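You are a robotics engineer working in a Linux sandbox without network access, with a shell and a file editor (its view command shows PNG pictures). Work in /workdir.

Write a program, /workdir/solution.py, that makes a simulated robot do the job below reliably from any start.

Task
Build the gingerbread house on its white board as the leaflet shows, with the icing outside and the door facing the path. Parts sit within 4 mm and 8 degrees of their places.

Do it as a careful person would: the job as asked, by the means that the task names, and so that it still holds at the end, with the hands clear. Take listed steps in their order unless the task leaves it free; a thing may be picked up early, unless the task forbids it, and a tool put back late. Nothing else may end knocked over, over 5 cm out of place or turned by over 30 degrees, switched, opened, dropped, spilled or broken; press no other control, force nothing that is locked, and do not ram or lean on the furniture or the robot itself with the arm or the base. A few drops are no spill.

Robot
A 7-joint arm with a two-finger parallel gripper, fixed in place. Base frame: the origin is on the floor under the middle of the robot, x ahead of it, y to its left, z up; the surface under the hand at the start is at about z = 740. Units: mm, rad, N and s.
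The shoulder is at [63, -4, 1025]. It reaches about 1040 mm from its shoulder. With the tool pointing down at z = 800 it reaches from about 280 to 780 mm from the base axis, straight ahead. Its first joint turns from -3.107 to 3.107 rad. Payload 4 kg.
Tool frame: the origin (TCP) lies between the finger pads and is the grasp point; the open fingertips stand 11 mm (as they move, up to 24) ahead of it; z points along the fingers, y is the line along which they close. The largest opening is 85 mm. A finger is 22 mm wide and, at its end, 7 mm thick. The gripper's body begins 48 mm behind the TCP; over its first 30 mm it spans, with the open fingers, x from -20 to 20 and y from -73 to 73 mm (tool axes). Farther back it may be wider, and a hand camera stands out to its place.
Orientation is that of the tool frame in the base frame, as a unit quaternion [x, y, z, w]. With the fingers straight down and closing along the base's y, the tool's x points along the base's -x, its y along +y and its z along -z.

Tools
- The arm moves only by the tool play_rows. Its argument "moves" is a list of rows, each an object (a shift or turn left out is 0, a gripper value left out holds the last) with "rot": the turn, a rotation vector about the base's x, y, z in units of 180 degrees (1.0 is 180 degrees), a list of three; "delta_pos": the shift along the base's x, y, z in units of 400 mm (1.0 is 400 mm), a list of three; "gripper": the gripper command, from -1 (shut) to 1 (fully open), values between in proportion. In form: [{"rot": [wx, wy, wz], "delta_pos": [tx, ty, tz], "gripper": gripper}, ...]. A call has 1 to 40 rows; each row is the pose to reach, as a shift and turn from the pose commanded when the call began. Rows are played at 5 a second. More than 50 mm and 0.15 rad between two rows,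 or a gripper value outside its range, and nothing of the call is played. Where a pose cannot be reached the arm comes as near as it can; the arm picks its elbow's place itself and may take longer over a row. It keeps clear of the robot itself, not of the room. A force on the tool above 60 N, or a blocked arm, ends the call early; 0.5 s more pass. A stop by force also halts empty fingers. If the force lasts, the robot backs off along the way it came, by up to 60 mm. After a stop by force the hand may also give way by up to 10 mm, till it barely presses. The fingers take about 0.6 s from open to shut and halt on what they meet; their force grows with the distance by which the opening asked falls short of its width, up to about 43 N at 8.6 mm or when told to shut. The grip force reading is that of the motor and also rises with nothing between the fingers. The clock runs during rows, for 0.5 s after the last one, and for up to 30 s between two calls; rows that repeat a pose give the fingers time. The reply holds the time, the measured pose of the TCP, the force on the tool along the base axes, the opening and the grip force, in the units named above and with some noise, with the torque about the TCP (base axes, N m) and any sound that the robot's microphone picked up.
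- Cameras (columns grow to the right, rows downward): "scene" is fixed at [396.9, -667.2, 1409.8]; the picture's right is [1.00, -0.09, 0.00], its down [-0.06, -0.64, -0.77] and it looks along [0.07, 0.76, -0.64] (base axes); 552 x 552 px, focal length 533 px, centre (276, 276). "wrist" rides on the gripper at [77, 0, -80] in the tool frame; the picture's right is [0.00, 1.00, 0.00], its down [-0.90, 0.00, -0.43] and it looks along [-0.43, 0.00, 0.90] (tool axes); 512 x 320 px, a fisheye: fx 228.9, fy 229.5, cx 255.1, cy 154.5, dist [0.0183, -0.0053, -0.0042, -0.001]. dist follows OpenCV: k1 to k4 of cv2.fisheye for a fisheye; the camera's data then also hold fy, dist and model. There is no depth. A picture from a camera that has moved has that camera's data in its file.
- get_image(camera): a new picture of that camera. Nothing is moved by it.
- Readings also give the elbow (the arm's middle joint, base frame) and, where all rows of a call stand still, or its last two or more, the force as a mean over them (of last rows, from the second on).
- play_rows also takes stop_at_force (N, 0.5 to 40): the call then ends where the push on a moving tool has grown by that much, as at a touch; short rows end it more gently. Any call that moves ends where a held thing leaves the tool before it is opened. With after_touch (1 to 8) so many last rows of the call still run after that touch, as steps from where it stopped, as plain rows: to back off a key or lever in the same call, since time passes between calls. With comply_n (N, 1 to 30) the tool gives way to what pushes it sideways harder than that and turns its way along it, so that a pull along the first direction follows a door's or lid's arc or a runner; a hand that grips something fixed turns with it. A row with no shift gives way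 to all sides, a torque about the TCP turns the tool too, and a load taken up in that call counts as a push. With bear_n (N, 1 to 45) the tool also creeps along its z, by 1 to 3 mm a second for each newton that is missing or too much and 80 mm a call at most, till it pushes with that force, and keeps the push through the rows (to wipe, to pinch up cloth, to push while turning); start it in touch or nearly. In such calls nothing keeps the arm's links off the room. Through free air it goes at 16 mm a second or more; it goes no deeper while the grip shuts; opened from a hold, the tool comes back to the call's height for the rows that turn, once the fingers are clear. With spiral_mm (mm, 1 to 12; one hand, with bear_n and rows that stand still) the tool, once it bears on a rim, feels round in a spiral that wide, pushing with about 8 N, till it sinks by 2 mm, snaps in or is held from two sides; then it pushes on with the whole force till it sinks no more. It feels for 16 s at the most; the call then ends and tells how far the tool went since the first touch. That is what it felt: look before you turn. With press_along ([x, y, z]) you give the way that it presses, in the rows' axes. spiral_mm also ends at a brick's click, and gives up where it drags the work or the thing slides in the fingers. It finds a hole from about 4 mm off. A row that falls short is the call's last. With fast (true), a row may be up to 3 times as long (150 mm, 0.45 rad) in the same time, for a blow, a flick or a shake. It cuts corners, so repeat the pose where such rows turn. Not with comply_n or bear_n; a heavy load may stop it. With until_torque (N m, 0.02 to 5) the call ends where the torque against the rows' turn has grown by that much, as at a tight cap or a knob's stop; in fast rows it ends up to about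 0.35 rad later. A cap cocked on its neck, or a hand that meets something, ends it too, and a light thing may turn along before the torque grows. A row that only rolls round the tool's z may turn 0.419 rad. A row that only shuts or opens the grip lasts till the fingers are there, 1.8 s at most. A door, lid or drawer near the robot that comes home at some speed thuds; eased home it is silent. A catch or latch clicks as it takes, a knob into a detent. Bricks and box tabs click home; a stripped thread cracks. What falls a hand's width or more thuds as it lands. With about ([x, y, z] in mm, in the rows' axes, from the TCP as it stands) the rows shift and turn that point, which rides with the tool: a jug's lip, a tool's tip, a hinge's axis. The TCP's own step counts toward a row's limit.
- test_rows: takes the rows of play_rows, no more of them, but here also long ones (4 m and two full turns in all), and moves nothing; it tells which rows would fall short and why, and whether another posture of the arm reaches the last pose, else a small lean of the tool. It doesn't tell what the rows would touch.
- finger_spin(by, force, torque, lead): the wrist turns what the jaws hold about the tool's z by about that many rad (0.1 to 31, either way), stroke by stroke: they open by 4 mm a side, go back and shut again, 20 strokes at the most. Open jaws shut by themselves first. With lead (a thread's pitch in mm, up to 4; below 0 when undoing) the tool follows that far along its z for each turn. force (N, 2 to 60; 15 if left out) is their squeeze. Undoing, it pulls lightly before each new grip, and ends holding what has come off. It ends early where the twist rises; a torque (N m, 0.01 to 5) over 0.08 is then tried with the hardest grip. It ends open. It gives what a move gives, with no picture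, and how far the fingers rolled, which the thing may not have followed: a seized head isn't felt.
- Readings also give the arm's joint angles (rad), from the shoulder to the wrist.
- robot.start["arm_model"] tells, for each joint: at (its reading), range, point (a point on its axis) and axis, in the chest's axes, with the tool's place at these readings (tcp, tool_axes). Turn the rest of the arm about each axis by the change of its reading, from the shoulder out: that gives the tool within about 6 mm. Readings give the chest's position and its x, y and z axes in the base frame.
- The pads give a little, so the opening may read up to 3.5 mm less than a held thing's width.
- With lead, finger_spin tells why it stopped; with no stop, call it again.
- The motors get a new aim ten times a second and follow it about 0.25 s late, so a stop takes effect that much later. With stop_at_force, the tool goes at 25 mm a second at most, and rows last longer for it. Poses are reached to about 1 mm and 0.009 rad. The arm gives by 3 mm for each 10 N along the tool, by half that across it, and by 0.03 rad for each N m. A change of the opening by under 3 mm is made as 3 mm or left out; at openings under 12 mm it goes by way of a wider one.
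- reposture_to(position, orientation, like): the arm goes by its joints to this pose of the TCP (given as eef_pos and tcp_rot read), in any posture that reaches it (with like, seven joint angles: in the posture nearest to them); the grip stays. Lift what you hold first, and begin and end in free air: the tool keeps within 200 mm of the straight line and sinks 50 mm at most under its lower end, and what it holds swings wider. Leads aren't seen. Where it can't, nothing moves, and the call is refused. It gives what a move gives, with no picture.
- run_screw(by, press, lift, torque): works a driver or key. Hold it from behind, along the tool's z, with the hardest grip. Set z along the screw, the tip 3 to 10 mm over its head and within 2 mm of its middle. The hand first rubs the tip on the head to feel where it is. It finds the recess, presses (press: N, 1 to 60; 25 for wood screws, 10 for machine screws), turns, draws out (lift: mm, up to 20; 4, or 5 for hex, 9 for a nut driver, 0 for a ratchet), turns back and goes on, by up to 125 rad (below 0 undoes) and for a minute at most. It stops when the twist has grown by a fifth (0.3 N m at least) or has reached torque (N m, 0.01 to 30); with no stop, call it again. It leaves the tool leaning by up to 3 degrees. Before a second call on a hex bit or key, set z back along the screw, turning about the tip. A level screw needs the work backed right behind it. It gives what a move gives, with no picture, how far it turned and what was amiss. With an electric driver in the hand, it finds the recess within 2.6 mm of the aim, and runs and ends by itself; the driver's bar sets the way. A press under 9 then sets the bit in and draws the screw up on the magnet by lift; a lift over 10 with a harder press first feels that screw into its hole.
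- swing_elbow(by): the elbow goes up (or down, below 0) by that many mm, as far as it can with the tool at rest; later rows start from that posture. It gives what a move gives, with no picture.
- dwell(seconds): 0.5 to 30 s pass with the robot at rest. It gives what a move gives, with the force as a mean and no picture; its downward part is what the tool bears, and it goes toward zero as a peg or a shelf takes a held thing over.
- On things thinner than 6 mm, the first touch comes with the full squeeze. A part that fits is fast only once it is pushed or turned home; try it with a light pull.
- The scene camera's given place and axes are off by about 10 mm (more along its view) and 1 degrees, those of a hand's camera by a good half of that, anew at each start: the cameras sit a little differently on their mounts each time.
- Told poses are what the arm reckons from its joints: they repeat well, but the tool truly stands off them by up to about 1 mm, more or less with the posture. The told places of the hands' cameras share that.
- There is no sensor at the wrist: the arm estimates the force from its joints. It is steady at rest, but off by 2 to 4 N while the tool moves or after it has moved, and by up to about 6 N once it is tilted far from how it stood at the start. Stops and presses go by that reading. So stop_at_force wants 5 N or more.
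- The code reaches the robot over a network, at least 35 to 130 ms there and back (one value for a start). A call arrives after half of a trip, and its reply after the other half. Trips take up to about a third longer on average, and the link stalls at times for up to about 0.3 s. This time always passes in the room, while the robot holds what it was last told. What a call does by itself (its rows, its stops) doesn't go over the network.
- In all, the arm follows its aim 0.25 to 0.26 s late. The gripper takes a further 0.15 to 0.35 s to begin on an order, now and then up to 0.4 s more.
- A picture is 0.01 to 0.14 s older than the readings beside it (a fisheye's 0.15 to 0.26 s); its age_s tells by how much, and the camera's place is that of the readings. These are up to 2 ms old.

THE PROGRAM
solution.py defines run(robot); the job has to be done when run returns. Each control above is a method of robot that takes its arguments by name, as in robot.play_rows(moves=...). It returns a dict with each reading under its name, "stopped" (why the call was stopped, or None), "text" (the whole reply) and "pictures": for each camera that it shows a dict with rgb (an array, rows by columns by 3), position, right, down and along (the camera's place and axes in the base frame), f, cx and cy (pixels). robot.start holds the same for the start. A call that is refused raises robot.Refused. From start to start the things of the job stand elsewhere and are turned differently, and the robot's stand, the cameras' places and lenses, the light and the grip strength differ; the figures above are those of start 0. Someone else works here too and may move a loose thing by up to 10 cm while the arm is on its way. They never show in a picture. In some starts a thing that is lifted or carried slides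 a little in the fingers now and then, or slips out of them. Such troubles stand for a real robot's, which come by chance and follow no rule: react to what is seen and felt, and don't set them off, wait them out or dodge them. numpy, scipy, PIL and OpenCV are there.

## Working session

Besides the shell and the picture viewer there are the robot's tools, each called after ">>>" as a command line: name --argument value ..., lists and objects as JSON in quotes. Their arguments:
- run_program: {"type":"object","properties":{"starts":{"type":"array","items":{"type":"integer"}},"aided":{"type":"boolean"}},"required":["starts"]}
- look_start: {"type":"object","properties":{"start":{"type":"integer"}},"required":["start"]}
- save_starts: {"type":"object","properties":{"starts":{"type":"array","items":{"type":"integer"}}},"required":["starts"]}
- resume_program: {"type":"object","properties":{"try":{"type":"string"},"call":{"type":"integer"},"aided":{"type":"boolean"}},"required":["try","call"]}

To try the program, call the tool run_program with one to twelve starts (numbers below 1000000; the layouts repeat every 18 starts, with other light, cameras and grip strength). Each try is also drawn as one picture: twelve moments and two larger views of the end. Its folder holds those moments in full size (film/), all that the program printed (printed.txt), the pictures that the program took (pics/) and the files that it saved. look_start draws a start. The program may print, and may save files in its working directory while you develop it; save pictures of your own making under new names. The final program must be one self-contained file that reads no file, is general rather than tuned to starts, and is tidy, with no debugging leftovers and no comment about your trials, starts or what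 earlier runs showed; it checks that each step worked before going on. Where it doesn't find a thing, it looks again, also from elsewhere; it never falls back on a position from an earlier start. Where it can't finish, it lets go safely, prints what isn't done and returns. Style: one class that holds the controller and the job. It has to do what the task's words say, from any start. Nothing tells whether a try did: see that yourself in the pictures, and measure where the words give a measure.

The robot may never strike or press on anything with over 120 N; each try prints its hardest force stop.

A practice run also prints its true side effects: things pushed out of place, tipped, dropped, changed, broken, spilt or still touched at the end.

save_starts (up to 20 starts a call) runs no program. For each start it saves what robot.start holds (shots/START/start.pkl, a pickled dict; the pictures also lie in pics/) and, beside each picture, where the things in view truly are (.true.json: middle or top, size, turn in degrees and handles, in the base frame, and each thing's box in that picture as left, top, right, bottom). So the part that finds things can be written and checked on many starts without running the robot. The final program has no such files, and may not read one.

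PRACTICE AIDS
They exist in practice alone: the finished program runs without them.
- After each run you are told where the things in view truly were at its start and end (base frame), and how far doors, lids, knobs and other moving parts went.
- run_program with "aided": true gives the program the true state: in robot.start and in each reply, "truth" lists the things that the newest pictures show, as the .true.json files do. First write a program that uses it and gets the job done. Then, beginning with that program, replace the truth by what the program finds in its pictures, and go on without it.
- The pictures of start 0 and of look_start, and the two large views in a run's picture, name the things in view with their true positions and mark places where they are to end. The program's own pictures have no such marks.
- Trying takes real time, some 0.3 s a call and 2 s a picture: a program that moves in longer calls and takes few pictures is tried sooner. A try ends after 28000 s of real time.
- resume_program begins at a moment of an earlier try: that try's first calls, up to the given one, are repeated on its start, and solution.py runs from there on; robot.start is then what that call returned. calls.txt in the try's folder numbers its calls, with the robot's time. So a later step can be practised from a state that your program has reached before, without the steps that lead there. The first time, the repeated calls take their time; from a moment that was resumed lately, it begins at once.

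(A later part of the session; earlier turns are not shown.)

```bash
cd /workdir && ls && wc -l ginger.py && python ev.py 25 1 2 3 4 2>&1 | head -150
```

```text
__pycache__
ba.py
cols.pkl
dbg.py
dev.py
dev_wrapper.py
e1.py
e2.py
e3.py
e4.py
e5.py
e6.py
ed.py
ev.py
exp.json
exp1.py
explib.py
final.py
ginger.py
he14.npy
hook.py
lay.py
leaf.pkl
mkfinal.py
old
pics
plantest.py
resume.json
runs
sabotage.json
sheet.py
shots
show.py
slides.py
solution.py
start0
t10.py
t11.py
t12.py
t13.py
t14.py
t15.py
t16.py
t20.pkl
t20.py
t21.py
t22.py
t23.py
t30.py
t31.py
t32.py
t32_a.pkl
t32_b.pkl
t32a.txt
t33.py
t34.py
t35.py
t40.py
t41.py
t42.py
t43.py
truth.py
v
vis.py
1484 ginger.py
===== runs/025_start1/dev.txt
#5 c13 t=39 survey          carry window gable 27.08 
#9 c23 t=58 take            side 0.17 
                            side 0.63 
                            SABOTAGE window gable 18.92 67.19
                            short None [-0.1 -0.2 -2.2] [-6.37 17.65 -2.43 0. 0. -0. ]
                            TEXT 27 heard: thud
#11 c30 t=68 put            dropped window gable
#12 c33 t=76 recover        side 0.59 
                            side 0.60 
                            carry window gable 28.09 
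#18 c45 t=93 take           side 0.17 
                            side 0.64 
#26 c61 t=114 release       carry wall 1.67 
#32 c74 t=131 take          side 0.50 
                            side 0.50 
                            SABOTAGE wall 17.32 66.25
                            TEXT 78 heard: thud
#34 c81 t=140 put           dropped wall
#35 c84 t=144 recover       side 0.19 
                            side 0.54 
                            present wall 0.31 0.52 [-0. 0.42 0.01 -3.34 -0. -0.14]
#37 c87 t=148 recover       track board 0.61 0.68 [ 0.34 0.56 -1.24 0.17 -0. -0.14]
                            side 0.15 
                            side 0.54 
                            present wall 0.05 0.63 [-0.05 -0.02 -0. -0.44 -0. -0.04]
#40 c93 t=164 rummage       side 0.16 
                            side 0.59 
                            tumbled wall [501.13 437.54 765.06 -0.04 0.21 -83.48] [1.64]
                            carry wall 1.73 
#42 c97 t=204 approach      side 0.16 
                            side 0.56 
#44 c100 t=206 approach     side 0.15 
                            side 0.52 
#46 c104 t=211 reach        side 0.14 
                            side 0.50 
#49 c109 t=216 take         side 0.14 
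                            side 0.51 
#51 c112 t=224 approach     side 0.28 
#57 c125 t=240 release      carry wall 28.96 
#63 c138 t=261 take         side 0.62 
                            SABOTAGE wall 23.31 70.56
#65 c145 t=270 put          dropped wall
#66 c148 t=274 recover      present wall 0.25 0.35 [ 0.06 0.13 0.01 -1.87 0.01 0.11]
#68 c151 t=279 recover      present wall 0.16 0.61 [-0.09 -0.01 -0.03 0.03 0.03 -0.07]
#71 c157 t=300 rummage      side 0.42 
                            side 0.42 
                            tumbled wall None []
#74 c163 t=346 rummage      side 0.26 
                            tumbled wall None []
#77 c169 t=392 rummage      tumbled wall None []
#80 c175 t=443 rummage      tumbled wall [561.77 415.89 765.19 -0.04 0.02 -83.35] [1.61]
                            carry wall 28.87 
#82 c178 t=476 approach     side 0.65 
#84 c181 t=478 approach     side 0.64 
#86 c185 t=482 reach        side 0.62 
#89 c190 t=486 take         side 0.65 
#95 c200 t=503 put          short touch [-0.5 -0.7 0.8] [ 0.26 -0.08 3.52 -0.08 0.24 0.16]
#97 c204 t=507 sink         choose wall [0.79] True [-1.28 -0.04 -2.53 -0.17 -0.4 0.01]
#99 c208 t=512 release     Not done: []
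===== runs/025_start2/dev.txt
#5 c14 t=42 survey          carry window gable 17.17 
#9 c25 t=70 take            side 0.55 
                            SABOTAGE window gable 2.30 71.16
                            TEXT 29 heard: thud
#11 c32 t=79 put            dropped window gable
#12 c35 t=86 recover        carry window gable 16.92 
#25 c62 t=129 release       carry wall 1.55 
#31 c76 t=155 take          SABOTAGE wall 22.98 56.50
                            TEXT 80 heard: thud
#33 c83 t=163 put           dropped wall
#34 c86 t=168 recover       present wall 0.29 0.42 [-0.37 0.77 0.04 -1.94 -0.05 0.14]
#36 c89 t=173 recover       present wall 0.06 0.64 [ 0.07 -0.05 -0. -0.16 -0.03 0.08]
#39 c95 t=190 rummage       tumbled wall [438.44 375.21 759.79 89.33 0.25 103.42] [1.62 1.62]
                            carry wall 28.06 
#45 c108 t=242 take         SABOTAGE wall 8.10 74.45
                            TEXT 112 heard: thud
#47 c115 t=250 put          dropped wall
#48 c118 t=257 recover      choose wall [0.22 0.26 0.49 0.48 0.44] True [ 5.11 -0.16 7.48 -0.61 0.75 -0.03]
                            present wall 0.51 0.52 [ 5.22 -0.35 7.47 -0.83 0.75 -0.08]
                            carry wall 21.76 
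#54 c130 t=271 take         choose wall [0.59 0.8 0.29 0.8 0.3 0.25 0.35 0.33 0.33 0.38 0.36] True [ 4.17 1.2 8.15 1.44 -0.08 -0.04]
#62 c146 t=295 release      carry wall 100.06 
#68 c157 t=317 reach        track wall 0.60 0.56 [-1.88 2.74 0.5 -0.17 -0.93 0. ]
#71 c164 t=339 rummage      tumbled wall [438.43 375. 759.78 89.23 0.19 103.47] [1.56]
                            carry wall 100.13 
#77 c175 t=386 reach        track wall 0.55 0.54 [-1.02 1.58 0.42 -0.07 -0.52 -0.03]
#86 c191 t=414 put          relax [-1. 1.2 4. ] [ 1.7 0.3 2.87 0. 0.15 -0.22]
#88 c198 t=424 release      carry wall 71.99 
#94 c209 t=442 reach        side 0.67 
#105 c230 t=472 release    Not done: []
===== runs/025_start3/dev.txt
#5 c14 t=41 survey          carry window gable 49.80 
#9 c24 t=60 take            side 0.20 
                            side 0.63 
                            SABOTAGE window gable 17.59 61.28
                            short None [ 2.6 0.1 -2.4] [-10.17 -7.03 8.59 -0.11 0.35 0.22]
                            TEXT 28 heard: thud
#11 c31 t=70 put            dropped window gable
#12 c34 t=75 recover        carry window gable 60.14 
#26 c63 t=120 release       carry wall 1.84 
#32 c76 t=137 take          side 0.48 
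                            side 0.48 
                            SABOTAGE wall 16.43 69.45
#34 c83 t=146 put           dropped wall
#35 c86 t=150 recover       track rack 0.60 0.67 [ 0.14 -0.27 -0.24 0.11 0.03 -0.06]
                            side 0.18 
                            side 0.36 
                            present wall 0.19 0.45 [ 0.02 -0.75 -0.01 3.25 0. 0.27]
#37 c89 t=155 recover       side 0.31 
                            present wall 0.22 0.65 [ 0.6 -0.29 -0.05 0.6 0.17 -0. ]
#40 c95 t=178 rummage       tumbled wall None []
#43 c101 t=224 rummage      track rack 0.87 0.23 [ 3.32 -0.12 -0.21 -0.15 -0.07 -0.25]
                            track tray 1.00 0.41 [ 0.12 -1.37 -0.08 -0.07 -0. 0.14]
                            tumbled wall None []
#46 c107 t=271 rummage      track board 0.88 0.42 [-0.89 -1.68 -0.51 0.02 -0.07 -0.21]
                            tumbled wall None []
#49 c113 t=321 rummage      track tray 0.71 0.20 [-4.52 -1.68 -0.47 -0.02 -0. -0.18]
                            side 0.64 
                            tumbled wall None []
                           Stopped: the wall has fallen and is nowhere to be seen
                           Not done: ['wall', 'wall']
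===== runs/025_start4/dev.txt
#5 c13 t=40 survey          carry window gable 28.52 
#7 c19 t=55 reach           choose wall [0.35 0.57 0.31 0.23 0.31] True [-1.4 -0.25 -3.53 1.12 0.44 0.11]
#9 c23 t=60 take            side 0.47 
                            SABOTAGE window gable 24.40 50.15
#11 c30 t=69 put            dropped window gable
                            no route [ 702.67 357.87 948.64 -179.71 19.73 -81.72] [ 652.89 242.89 962.66 -180. 15. -105. ]
                            no route [ 702.67 357.87 948.64 -179.71 19.73 -81.72] [ 523.09 184.45 1012.66 -180. 15. -105. ]
#12 c32 t=71 find           search rack 0.64 0.71 [571.64 364.67 755.13 0.07 0.07 -81.66]
                            side 0.69 
                            present window gable 0.45 0.36 [-0.12 0.31 0. -0.14 -0.01 0.17]
                            no route [ 702.69 357.83 948.81 -179.64 19.74 -81.73] [ 518.32 -64.32 962.66 -180. 15. -135. ]
                            no route [ 702.69 357.83 948.81 -179.64 19.74 -81.73] [ 418.06 -81.39 1012.66 -180. 15. -135. ]
#14 c34 t=71 find           search board 0.20 0.22 [629.31 317.54 759.63 -0.01 -0.03 88.79]
                            no route [ 702.69 357.83 948.81 -179.64 19.74 -81.73] [ 425.83 -104.17 1082.66 -180. 15. -135. ]
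#15 c35 t=71 find           search board 0.22 0.25 [708.62 344.85 758.42 -0.02 -0. 100.22]
                            no route [ 702.69 357.83 948.81 -179.64 19.74 -81.73] [ 362.08 -293.75 1082.66 -180. 15. -165. ]
#16 c36 t=71 find           search board 0.00 0.35 [504. 50. 760. 0. 0. 137.89]
                            no route [ 702.69 357.83 948.81 -179.64 19.74 -81.73] [ 496.25 142.08 1082.66 -180. 15. -105. ]
#17 c37 t=71 find           search board 0.25 0.41 [631.85 667.09 760.89 0.02 0.01 -31.89]
#18 c38 t=71 views          search board 0.70 0.58 [ 547.74 47.61 763.7 0.02 0.06 -100.49]
                            no route [ 702.69 357.83 948.81 -179.64 19.74 -81.73] [ 415.82 -84.31 1012.66 -180. 15. -135. ]
#19 c39 t=71 find           search board 0.19 0.20 [647.33 326.73 761.24 -0. 0. -64.18]
                            no route [ 702.69 357.83 948.81 -179.64 19.74 -81.73] [ 464.1 -36.03 932.66 -180. 15. -135. ]
#20 c40 t=71 find           search board 0.22 0.21 [525.31 328.52 758.56 -0.01 0.01 -61.95]
                           Stopped: the board is nowhere to be seen
                            carry wall 2.88 
#25 c53 t=106 take          choose wall [0.74] True [ 0.49 1.57 2.53 1.52 0.07 -0.02]
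```

```bash
cd /workdir && sed -n 1,420p ginger.py
```

```text
"""Builds the gingerbread house of the leaflet on its slotted board."""
import itertools
from types import SimpleNamespace

import cv2
import numpy as np
from scipy.ndimage import gaussian_filter1d, map_coordinates
from scipy.spatial import ConvexHull
from scipy.spatial.transform import Rotation

TABLE = 740.0
VERTICAL = np.array([0.0, 0.0, 1.0])
SHOULDER = np.array([60.0, 0.0, 1025.0])
UPPER_ARM, FOREARM, HAND = 420.7, 314.5, 309.5
FINGERTIP, LIFT = 24.0, 28.0
SHORTEST_SPAN, LONGEST_SPAN, FULL_SPAN = 265.0, 727.0, 734.5
PLAIN, WHITE, GINGER, WOOD, RED, GREEN, DARK, INK, BRIGHT, HIDDEN = range(10)
TINTS = np.array([[0.92, 0.92, 0.92], [1.0, 1.0, 1.0], [0.7, 0.42, 0.22], [1.05, 0.87, 0.6], [0.7, 0.2, 0.25],
                  [0.2, 0.4, 0.2], [0.3, 0.3, 0.3], [0.5, 0.35, 0.3], [1.12, 1.15, 1.17], [0.2, 0.2, 0.2]])
SURVEY = [(600, 70), (600, -230), (560, 380)]
ASTRAY = [2, 0, 2, 0, 3, 0]
FLAT_SLIDE = np.array([1, 0, 1, 0, 1, 0])
SPREADS = {"roof": [8, 8, 4, 3, 3, 5], "chimney": [8, 8, 0.05, 0.1, 0.1, 5]}
SURE = {"board": 0.6, "rack": 0.7, "tray": 0.6, "leaflet": 0.45}


def pose(x=0.0, y=0.0, z=0.0, roll=0.0, pitch=0.0, yaw=0.0):
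    """A 4x4 pose from millimetres and degrees about the fixed x, y and z axes."""
    result = np.eye(4)
    result[:3, :3] = Rotation.from_euler("xyz", [roll, pitch, yaw], degrees=True).as_matrix()
    result[:3, 3] = x, y, z
    return result


def nudge(step):
    """A 4x4 pose from a shift and a rotation vector."""
    result = pose(*step[:3])
    result[:3, :3] = Rotation.from_rotvec(step[3:]).as_matrix()
    return result


def offset(start, end):
    """The shift and rotation vector from one pose to another, in the first one's axes."""
    change = np.linalg.inv(start) @ end
    return np.r_[change[:3, 3], Rotation.from_matrix(change[:3, :3]).as_rotvec()]


def placed(frame, points):
    return points @ frame[:3, :3].T + frame[:3, 3]


def way_up(frame):
    """The way in which a part comes off its seat: along its own z, or straight up if it lies."""
    return frame[:3, 2] if frame[2, 2] > 0.7 else VERTICAL


def above(frame, height):
    return pose(*way_up(frame) * height) @ frame


def rise(seat, frame):
    return (frame - seat)[:3, 3] @ way_up(seat)


def levelled(frame, height):
    return pose(*frame[:2, 3], height, yaw=np.degrees(np.arctan2(frame[1, 0], frame[0, 0])))


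def resting(body, turn, height):
    """The pose of a shape that is turned in some way, with its middle over the origin and its underside at a height."""
    return pose(*-placed(turn, body.centre)[:2], height - placed(turn, body.corners)[:, 2].min()) @ turn


def unit(vectors):
    return vectors / (np.linalg.norm(vectors, axis=-1, keepdims=True) + 1e-12)


def box(xs, ys, zs):
    return list(itertools.product(xs, ys, zs))


def upright(outline, ys=(-3.5, 3.5)):
    return [(x, y, z) for x, z in outline for y in ys]


def level(outline, zs):
    return [(x, y, z) for x, y in outline for z in zs]


def arc(x, y, radius, start=0, end=360, count=13, squash=1.0):
    angles = np.radians(np.linspace(start, end, count))
    return list(zip(x + radius * np.cos(angles), y + squash * radius * np.sin(angles)))


def turned(profile, count=17):
    return [point for radius, z in profile for point in level(arc(0, 0, radius, count=count), [z])]


def mirrored(outline):
    return outline + [(-x, z) for x, z in reversed(outline)]


def dots_along(corners, spacing):
    """Evenly spread points on a polyline, with their tangents."""
    rows = []
    for start, end in zip(np.array(corners[:-1], float), np.array(corners[1:], float)):
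        count = max(1, round(np.linalg.norm(end - start) / spacing))
        rows += [np.r_[start + (end - start) * (k + 0.5) / count, unit(end - start)] for k in range(count)]
    return rows


def shape(pieces, icing=(), spacing=4.0):
    """A body of convex coloured pieces: its planes, surface points, edges and icing lines."""
    planes, cloud, edges, skins = [], [], [], {}
    for colour, corners in pieces:
        hull = ConvexHull(np.array(corners, float))
        planes.append(np.unique(hull.equations.round(5) + 0.0, axis=0))
        for face, (triangle, others) in enumerate(zip(hull.simplices, hull.neighbors)):
            points = hull.points[triangle]
            count = int(np.linalg.norm(points - np.roll(points, 1, 0), axis=1).max() / spacing) + 1
            shares = np.array([(i, j, count - i - j) for i in range(count + 1) for j in range(count + 1 - i)])
            cloud += list(shares @ points / count)
            area = np.linalg.norm(np.cross(points[1] - points[0], points[2] - points[0]))
            skins.setdefault(colour, []).append((area, points))
            for k, other in enumerate(others):
                if other > face and hull.equations[face, :3] @ hull.equations[other, :3] < 0.999:
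                    edges += dots_along(np.delete(points, k, 0), spacing)
    cloud, edges = np.array(cloud), np.array(edges)
    cloud = cloud[np.unique((cloud / [spacing, spacing, spacing]).round(), axis=0, return_index=True)[1]]
    edges = edges[np.unique(edges[:, :3].round(), axis=0, return_index=True)[1]]
    corners = np.vstack([corners for _, corners in pieces])
    centre = (corners.min(0) + corners.max(0)) / 2
    counts = [len(group) for group in planes]
    chance, probes = np.random.default_rng(0), []
    for areas, triangles in (map(np.array, zip(*skin)) for skin in skins.values()):
        chosen = triangles[chance.choice(len(areas), 70, p=areas / areas.sum())]
        probes.append(np.einsum("nk,nkj->nj", chance.dirichlet([1, 1, 1], 70), chosen))
    rim = edges[chance.choice(len(edges), 120), :3]
    probes.append(rim + 8 * unit((rim - centre) / np.ptp(corners, axis=0)))
    return SimpleNamespace(
        planes=np.vstack(planes), owner=np.repeat(np.arange(len(counts)), counts),
        starts=np.cumsum([0] + counts[:-1]), colours=np.array([colour for colour, _ in pieces]),
        corners=corners, cloud=np.vstack([cloud, corners]), edges=edges, probes=np.vstack(probes),
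        icing=np.array([dot for line in icing for dot in dots_along(line, spacing)]).reshape(-1, 6),
        centre=centre, radius=np.linalg.norm(corners - centre, axis=1).max())


def tab(half):
    return GINGER, box((-half, half), (-3.5, 3.5), (0, -8)) + box((2 - half, half - 2), (-1.5, 1.5), [-10])


def piped(outline):
    return upright(outline, [-3.9])


def gable_shape(door):
    pieces = [(GINGER, upright(mirrored([(55, 0), (55, 65), (0, 111.15)]))), tab(30)]
    peg = upright([(28.3, 0), (28.3, 9), (30.7, 12), (41.9, 12), (44.3, 9), (44.3, 0)])
    pieces += [(GINGER, placed(pose(z=111.15, pitch=40, yaw=yaw), np.array(peg))) for yaw in (0, 180)]
    icing = [piped(mirrored([(51, 3), (51, 62.5), (0.01, 105.5)]))]
    if door:
        doorway = [(15.5, 2)] + arc(0, 35.2, 15.5, 0, 180, 9) + [(-15.5, 2)]
        return shape(pieces + [(RED, upright(doorway, (-3.7, -3)))], icing + [piped(doorway)])
    frame = mirrored([(0.01, 37.5), (14, 37.5), (14, 65.5), (0.01, 65.5)])
    return shape(pieces + [(HIDDEN, box((-12, 12), (-3.6, 3.6), (40, 64)))], icing + [piped(frame)])


def wall_shape():
    windows = [(WHITE, box((x - 12.5, x + 12.5), (-4, -3), (16.5, 41.5))) for x in (-22.5, 22.5)]
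    scallops = [piped(arc(x, 58, 7.5, 200, 340, 5)) for x in np.arange(-37.5, 38, 15)]
    return shape([(GINGER, box((-49, 49), (-3.5, 3.5), (0, 63))), tab(24)] + windows, scallops)


def tree_shape():
    tiers = [mirrored(side) for side in ([(22, 0), (9.4, 23)], [(18, 23), (7, 44)], [(13, 44), (0, 66)])]
    painted = [mirrored(side) for side in ([(19.4, 1.5), (7.7, 23)], [(15.4, 24.5), (5.3, 44)], [(10.4, 45.5), (0, 63)])]
    return shape([(GINGER, upright(tier)) for tier in tiers] + [tab(8)]
                 + [(GREEN, upright(tier, (-3.8, -3))) for tier in painted], spacing=3)


def roof_shape():
    pieces = [(GINGER, box(xs, (-44, top), (0, 7)))
              for xs, top in (((-70, -9.8), 43.6), ((-9.8, 9.8), 35.5), ((9.8, 70), 43.6))]
    pieces += [(DARK, box((x - 4.6, x + 4.6), (-1.15, 16.65), (6, 7.1))) for x in (-53.5, 53.5)]
    pieces.append((RED, turned([(9.2, 7), (9.2, 15), (8, 19.5), (4.6, 23), (0.5, 24)])))
    rows = {31: np.arange(-60, 61, 15), 13.6: (-37.5, -22.5, 22.5, 37.5), -3.4: (-30, -15, 15, 30),
            -16.6: np.arange(-52.5, 53, 15), -30.6: np.arange(-60, 61, 15)}
    return shape(pieces, [level(arc(x, y, 7.5, 205, 335, 4), [7.4]) for y, xs in rows.items() for x in xs])


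def chimney_shape():
    pieces = [(WHITE, box((-17.6, 17.6), (-9.1, 9.1), (50.7, 54.6))),
              (GINGER, box((-17, 17), (-8, 8), (20.5, 50.5))),
              (GINGER, upright(mirrored([(4, 0), (6, 2), (6, 20.5)]), (-8, 8)))]
    pieces += [(GINGER, upright([(6 * s, 20.5), (17 * s, 11.5), (17 * s, 20.5)], (-8, 8))) for s in (-1, 1)]
    return shape(pieces, [upright([(-15, z), (15, z)], [y]) for z in (30, 40) for y in (-8.4, 8.4)], spacing=3)


def stick_shape():
    ball = turned(arc(0, 61.5, 8.5, -80, 80, 7))
    return shape([(RED, ball), (WHITE, turned([(3.5, 0), (5, 1.5), (5, 55)]))], spacing=3)


def board_shape():
    slots = [(0, 71.3, 30.5, 3.9), (0, -35.3, 30.5, 3.9), (51.4, 18, 3.9, 24.6), (-51.4, 18, 3.9, 24.6),
             (98.6, -54.7, 8.5, 3.9), (-98.6, -54.7, 8.5, 3.9)]
    pieces = [(BRIGHT, box((-130, 130), (-100, 100), (-20, 0))),
              (RED, box((-130.3, 130.3), (-100.3, 100.3), (-16, -4)))]
    pieces += [(DARK, box((x - a, x + a), (y - b, y + b), (-1, 0.05))) for x, y, a, b in slots]
    pieces += [(DARK, level(arc(x, -79.7, 5.35), (-1, 0.05))) for x in (-35.9, 35.9)]
    pieces += [(GINGER, level(arc(0, y, 11, count=17, squash=0.67), (-0.2, 0.3))) for y in (-53, -71, -89)]
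    return shape(pieces, spacing=6)


def fingertip(gap):
    """How far the fingertips stand ahead of the TCP at an opening."""
    return FINGERTIP - 57 * (1 - np.sqrt(1 - ((gap / 2 - 5) / 57) ** 2))


def hand_shape(gap, fingers_only=False):
    """The gripper at an opening, with its camera and the wrist, in tool axes."""
    half, tip = gap / 2, fingertip(gap)
    pieces = [box((-20, 20), (-75, 75), (-78, -48)),
              box((-38, 38), (-45, 45), [-100]) + box((-22, 22), (-70, 70), [-78]),
              turned([(47, -100), (47, -HAND - 46)], 9),
              box((66, 102), (-14, 14), (-120, -80)) + box([38], (-14, 14), (-132, -103)),
              box((-57, -30), (-20, 20), (-128, -84)), box((0, 83), (-47, 47), (-166, -138))]
    for s in (-1, 1):
        pieces.append(box((-11, 11), (s * half, s * (half + 7)), (tip, tip - 37.5))
                      + box((-11, 11), [s * (half + 14)], (tip - 6.5, tip - 37.5)))
        pieces.append(box((-14, 14), (s * (half + 2), s * (half + 15)), [tip - 28])
                      + box((-20, 20), (s * (half + 4), s * (half + 37 - 0.13 * gap)), [tip - 44])
                      + box((-20, 20), (s * 8, s * (64 + 0.13 * gap)), [-65]))
    return shape([(HIDDEN, piece) for piece in (pieces[:1] + pieces[6:] if fingers_only else pieces)], spacing=40)


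def cast(body, origin, rays):
    """Where rays first meet a shape: distance, colour and surface normal, all in the shape's axes."""
    distance, colour, normal = np.full(len(rays), np.inf), np.zeros(len(rays), int), np.zeros((len(rays), 3))
    middle = body.centre - origin
    near = np.flatnonzero(middle @ middle - (unit(rays) @ middle) ** 2 < body.radius ** 2 + 1)
    slope = rays[near] @ body.planes[:, :3].T + 1e-12
    reach = -(body.planes[:, :3] @ origin + body.planes[:, 3]) / slope
    inward = np.where(slope < 0, reach, -np.inf)
    enter = np.maximum.reduceat(inward, body.starts, axis=1)
    leave = np.minimum.reduceat(np.where(slope > 0, reach, np.inf), body.starts, axis=1)
    enter[(enter > leave) | (enter < 0)] = np.inf
    piece = enter.argmin(1)
    distance[near], colour[near] = enter.min(1), body.colours[piece]
    normal[near] = body.planes[np.where(body.owner == piece[:, None], inward, -np.inf).argmax(1), :3]
    return distance, colour, normal


def leaflet_shape():
    """The leaflet leans back from its lower edge; its brown pictures tell where it stands."""
    pictures = [(96, 52, 25, 24), (-95, 58, 24, 22), (-40, 235, 10, 11), (55, 232, 17, 12), (147, 232, 19, 14),
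                (-147, 138, 17, 16), (-50, 112, 25, 10), (50, 137, 19, 16), (150, 137, 19, 16)]
    pieces = [(WHITE, box((-210, 210), (0, 3), (0, 297)))]
    pieces += [(INK, box((x - a, x + a), (-0.3, 1), (z - b, z + b))) for x, z, a, b in pictures]
    return shape([(colour, placed(pose(roll=-27), np.array(corners))) for colour, corners in pieces], spacing=12)


def rack_shape(half_width):
    return shape([(WOOD, box((-half_width, half_width), (-150, 150), (-16, 0)))], spacing=8)


def gap_to(body, points):
    """How near the points come to a shape, negative if one is inside."""
    low, high = body.corners.min(0) - 40, body.corners.max(0) + 40
    points = points[((points > low) & (points < high)).all(1)]
    sides = points @ body.planes[:, :3].T + body.planes[:, 3]
    return np.maximum.reduceat(sides, body.starts, axis=1).min(initial=40.0)


def wrist_of(tool):
    return tool[:3, 3] - HAND * tool[:3, 2] - SHOULDER


def arm_joints(tool):
    """Joint angles for a tool pose with the elbow up, or None where the arm can't get there."""
    wrist = wrist_of(tool)
    span = np.linalg.norm(wrist)
    if not SHORTEST_SPAN < span < FULL_SPAN:
        return None
    elbow = np.arccos((span ** 2 - UPPER_ARM ** 2 - FOREARM ** 2) / (2 * UPPER_ARM * FOREARM))
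    turn = np.arctan2(wrist[1], wrist[0])
    lean = np.arccos(wrist[2] / span) - np.arcsin(FOREARM * np.sin(elbow) / span)
    rest = Rotation.from_euler("ZY", [turn, lean + elbow]).as_matrix().T @ tool[:3, :3] * [-1, -1, 1]
    joints = np.array([turn, lean, 0, elbow, -np.arctan2(rest[1, 2], rest[0, 2]), np.arccos(rest[2, 2]),
                       -np.arctan2(rest[2, 1], -rest[2, 0])])
    return joints if abs(turn) < 1.6 and abs(joints[4]) < 2.8 and joints[5] < 2.04 else None


def tool_poses(joints):
    """The tool's poses for rows of joint angles with the elbow up."""
    upper = Rotation.from_euler("ZY", joints[:, :2])
    lower = Rotation.from_euler("ZY", np.c_[joints[:, 0], joints[:, 1] + joints[:, 3]])
    axes = (lower * Rotation.from_euler("ZYZ", joints[:, 4:] * [-1, 1, -1])).as_matrix() * [-1, -1, 1]
    poses = np.tile(np.eye(4), (len(joints), 1, 1))
    poses[:, :3, :3] = axes
    poses[:, :3, 3] = (SHOULDER + upper.apply([0, 0, UPPER_ARM]) + lower.apply([0, 0, FOREARM])
                       + HAND * axes[:, :, 2])
    return poses


def strain(tool):
    """How awkward a tool pose is for the arm: 0 is easy, infinite is out of reach."""
    joints = arm_joints(tool)
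    if (joints is None or np.linalg.norm(wrist_of(tool)) > LONGEST_SPAN
            or abs(joints[4]) > 2.3 or not 0.15 < joints[5] < 1.98 or abs(joints[6]) > 2.85):
        return np.inf
    excess = [0.75 - joints[3], joints[3] - 2.2, joints[5] - 1.75, 0.5 - joints[5], abs(joints[6]) - 2.5]
    return 60 * np.maximum(excess, 0).sum()


def straight(start, end, step, turn=6.3):
    """Poses on the straight way from one pose to another, some mm or degrees apart, the first one left out."""
    change = offset(start, end)
    count = int(max(np.linalg.norm(change[:3]) / step, np.degrees(np.linalg.norm(change[3:])) / turn)) + 1
    return [start @ nudge(change * k / count) for k in range(1, count + 1)]


def swing(stations, fineness=1):
    """Poses on the way through these joint angles, a row apart or some times finer."""
    poses = []
    for start, end in zip(stations[:-1], stations[1:]):
        rough = tool_poses(np.linspace(start, end, 9))
        steps = np.array([offset(a, b) for a, b in zip(rough[:-1], rough[1:])])
        count = int(8 * max(np.linalg.norm(steps[:, :3], axis=1).max() / 32,
                            np.linalg.norm(steps[:, 3:], axis=1).max() / 0.12)) + 1
        poses += list(tool_poses(np.linspace(start, end, count * fineness + 1)[1:]))
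        poses.append(poses[-1])
    return poses


def raised(tool, height):
    """A tool pose lifted by some height, and pointed outward where the arm would be too short for that."""
    lifted = pose(z=height) @ tool
    outward = Rotation.from_rotvec(unit(np.cross(wrist_of(tool), VERTICAL)) * np.radians(0.5)).as_matrix()
    for _ in range(80):
        joints = arm_joints(lifted)
        if np.linalg.norm(wrist_of(lifted)) > LONGEST_SPAN or (joints is not None and joints[5] > 1.95):
            lifted[:3, :3] = outward @ lifted[:3, :3]
    return lifted


def ramp(values, low, high):
    return np.clip((values - low) / (high - low), 0, 1)


def likenesses(rgb):
    """For each pixel of a white-balanced picture, how much it looks like each of the colours."""
    red, green, blue = np.moveaxis(np.log(cv2.GaussianBlur(rgb, (0, 0), 0.7) + 0.03), 2, 0)
    hue, strength = np.degrees(np.arctan2(green - blue, red - green)), np.hypot(red - green, green - blue)
    maps = np.zeros(rgb.shape[:2] + (HIDDEN + 1,), np.float32)
    tinted, grey = ramp(strength, 0.1, 0.25), ramp(strength, 0.3, 0.15)
    woody = ramp(hue, 49, 54) * ramp(strength, 0.68, 0.55)
    maps[..., WOOD] = tinted * woody * ramp(hue, 80, 70)
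    maps[..., GINGER] = tinted * (1 - woody) * ramp(hue, 20, 32) * ramp(hue, 70, 60) * ramp(red, -1.2, -0.7)
    maps[..., RED] = ramp(strength, 0.15, 0.4) * ramp(np.abs(hue), 30, 18)
    maps[..., GREEN] = tinted * ramp(hue, 68, 85)
    maps[..., WHITE] = grey * ramp(green, -0.6, -0.2)
    maps[..., BRIGHT] = maps[..., WHITE] * (0.6 + 0.4 * ramp(green, 0.0, 0.12))
    maps[..., DARK] = ramp(cv2.morphologyEx(green, cv2.MORPH_BLACKHAT, np.ones((17, 17))), 0.15, 0.6)
    maps[..., INK] = ramp(green, -0.1, -0.5) * ramp(strength, 0.04, 0.15)
    return maps


def project(picture, points):
    """Pixels of points in the base frame; far outside the picture for those that the lens doesn't see."""
    local = placed(np.linalg.inv(picture.told @ picture.eye.local), points)
    side = np.hypot(local[..., 0], local[..., 1]) + 1e-9
    angle = np.arctan2(side, local[..., 2])
    if picture.dist is None:
        radius = np.tan(np.minimum(angle, 1.4))
    else:
        radius = np.where(angle > 1.3, 9, angle * np.polyval(picture.dist, angle ** 2))
    return local[..., :2] * (radius / side)[..., None] * picture.focal + picture.centre


def sight(picture, pixels):
    """The camera's place and the rays through some pixels, in the base frame."""
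    flat = (pixels - picture.centre) / picture.focal
    radius = np.linalg.norm(flat, axis=1)
    angle = np.arctan(radius)
    for _ in range(0 if picture.dist is None else 4):
        angle = radius / np.polyval(picture.dist, np.minimum(angle, 1.4) ** 2)
    frame = picture.told @ picture.eye.local
    return frame[:3, 3], np.c_[unit(flat) * np.sin(angle)[:, None], np.cos(angle)] @ frame[:3, :3].T


def in_view(picture, pixels, border=3):
    inside = ((pixels >= border) & (pixels <= np.array(picture.rgb.shape[1::-1]) - 1 - border)).all(-1)
    return inside & (picture.dist is None or np.linalg.norm(pixels - picture.centre, axis=-1) < 243)


def sampled(image, pixels):
    """An image's values at a table of pixels."""
    return cv2.remap(image, pixels.astype(np.float32), None, cv2.INTER_CUBIC, borderMode=cv2.BORDER_REPLICATE)


def near(first, second, distance, angle):
    change = offset(first, second)
    return np.linalg.norm(change[:3]) < distance and np.linalg.norm(change[3:]) < np.radians(angle)


DOWN = pose(pitch=180)
CAMERA = pose(77, 0, -80, roll=-25.48, yaw=90)
ROOF = pose(z=111.15, roll=40) @ pose(y=-44.05)

# The leaflet's steps: the part, its places on the board, and the side step that keeps it off its neighbours.
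STEPS = [("window gable", [pose(0, 71.3, yaw=180)], 0),
         ("wall", [pose(51.4, 17.7, yaw=90), pose(-51.4, 17.7, yaw=-90)], 5),
         ("door gable", [pose(0, -35.4)], 6),
         ("roof", [pose(0, 18, yaw=90) @ ROOF, pose(0, 18, yaw=-90) @ ROOF], 0),
         ("chimney", [pose(0, 18, 94.7)], 0),
         ("tree", [pose(98.6, -54.7), pose(-98.6, -54.7)], 0),
         ("stick", [pose(35.9, -79.7, -10), pose(-35.9, -79.7, -10)], 0)]

# How each kind of part is handled, in mm and degrees.
```

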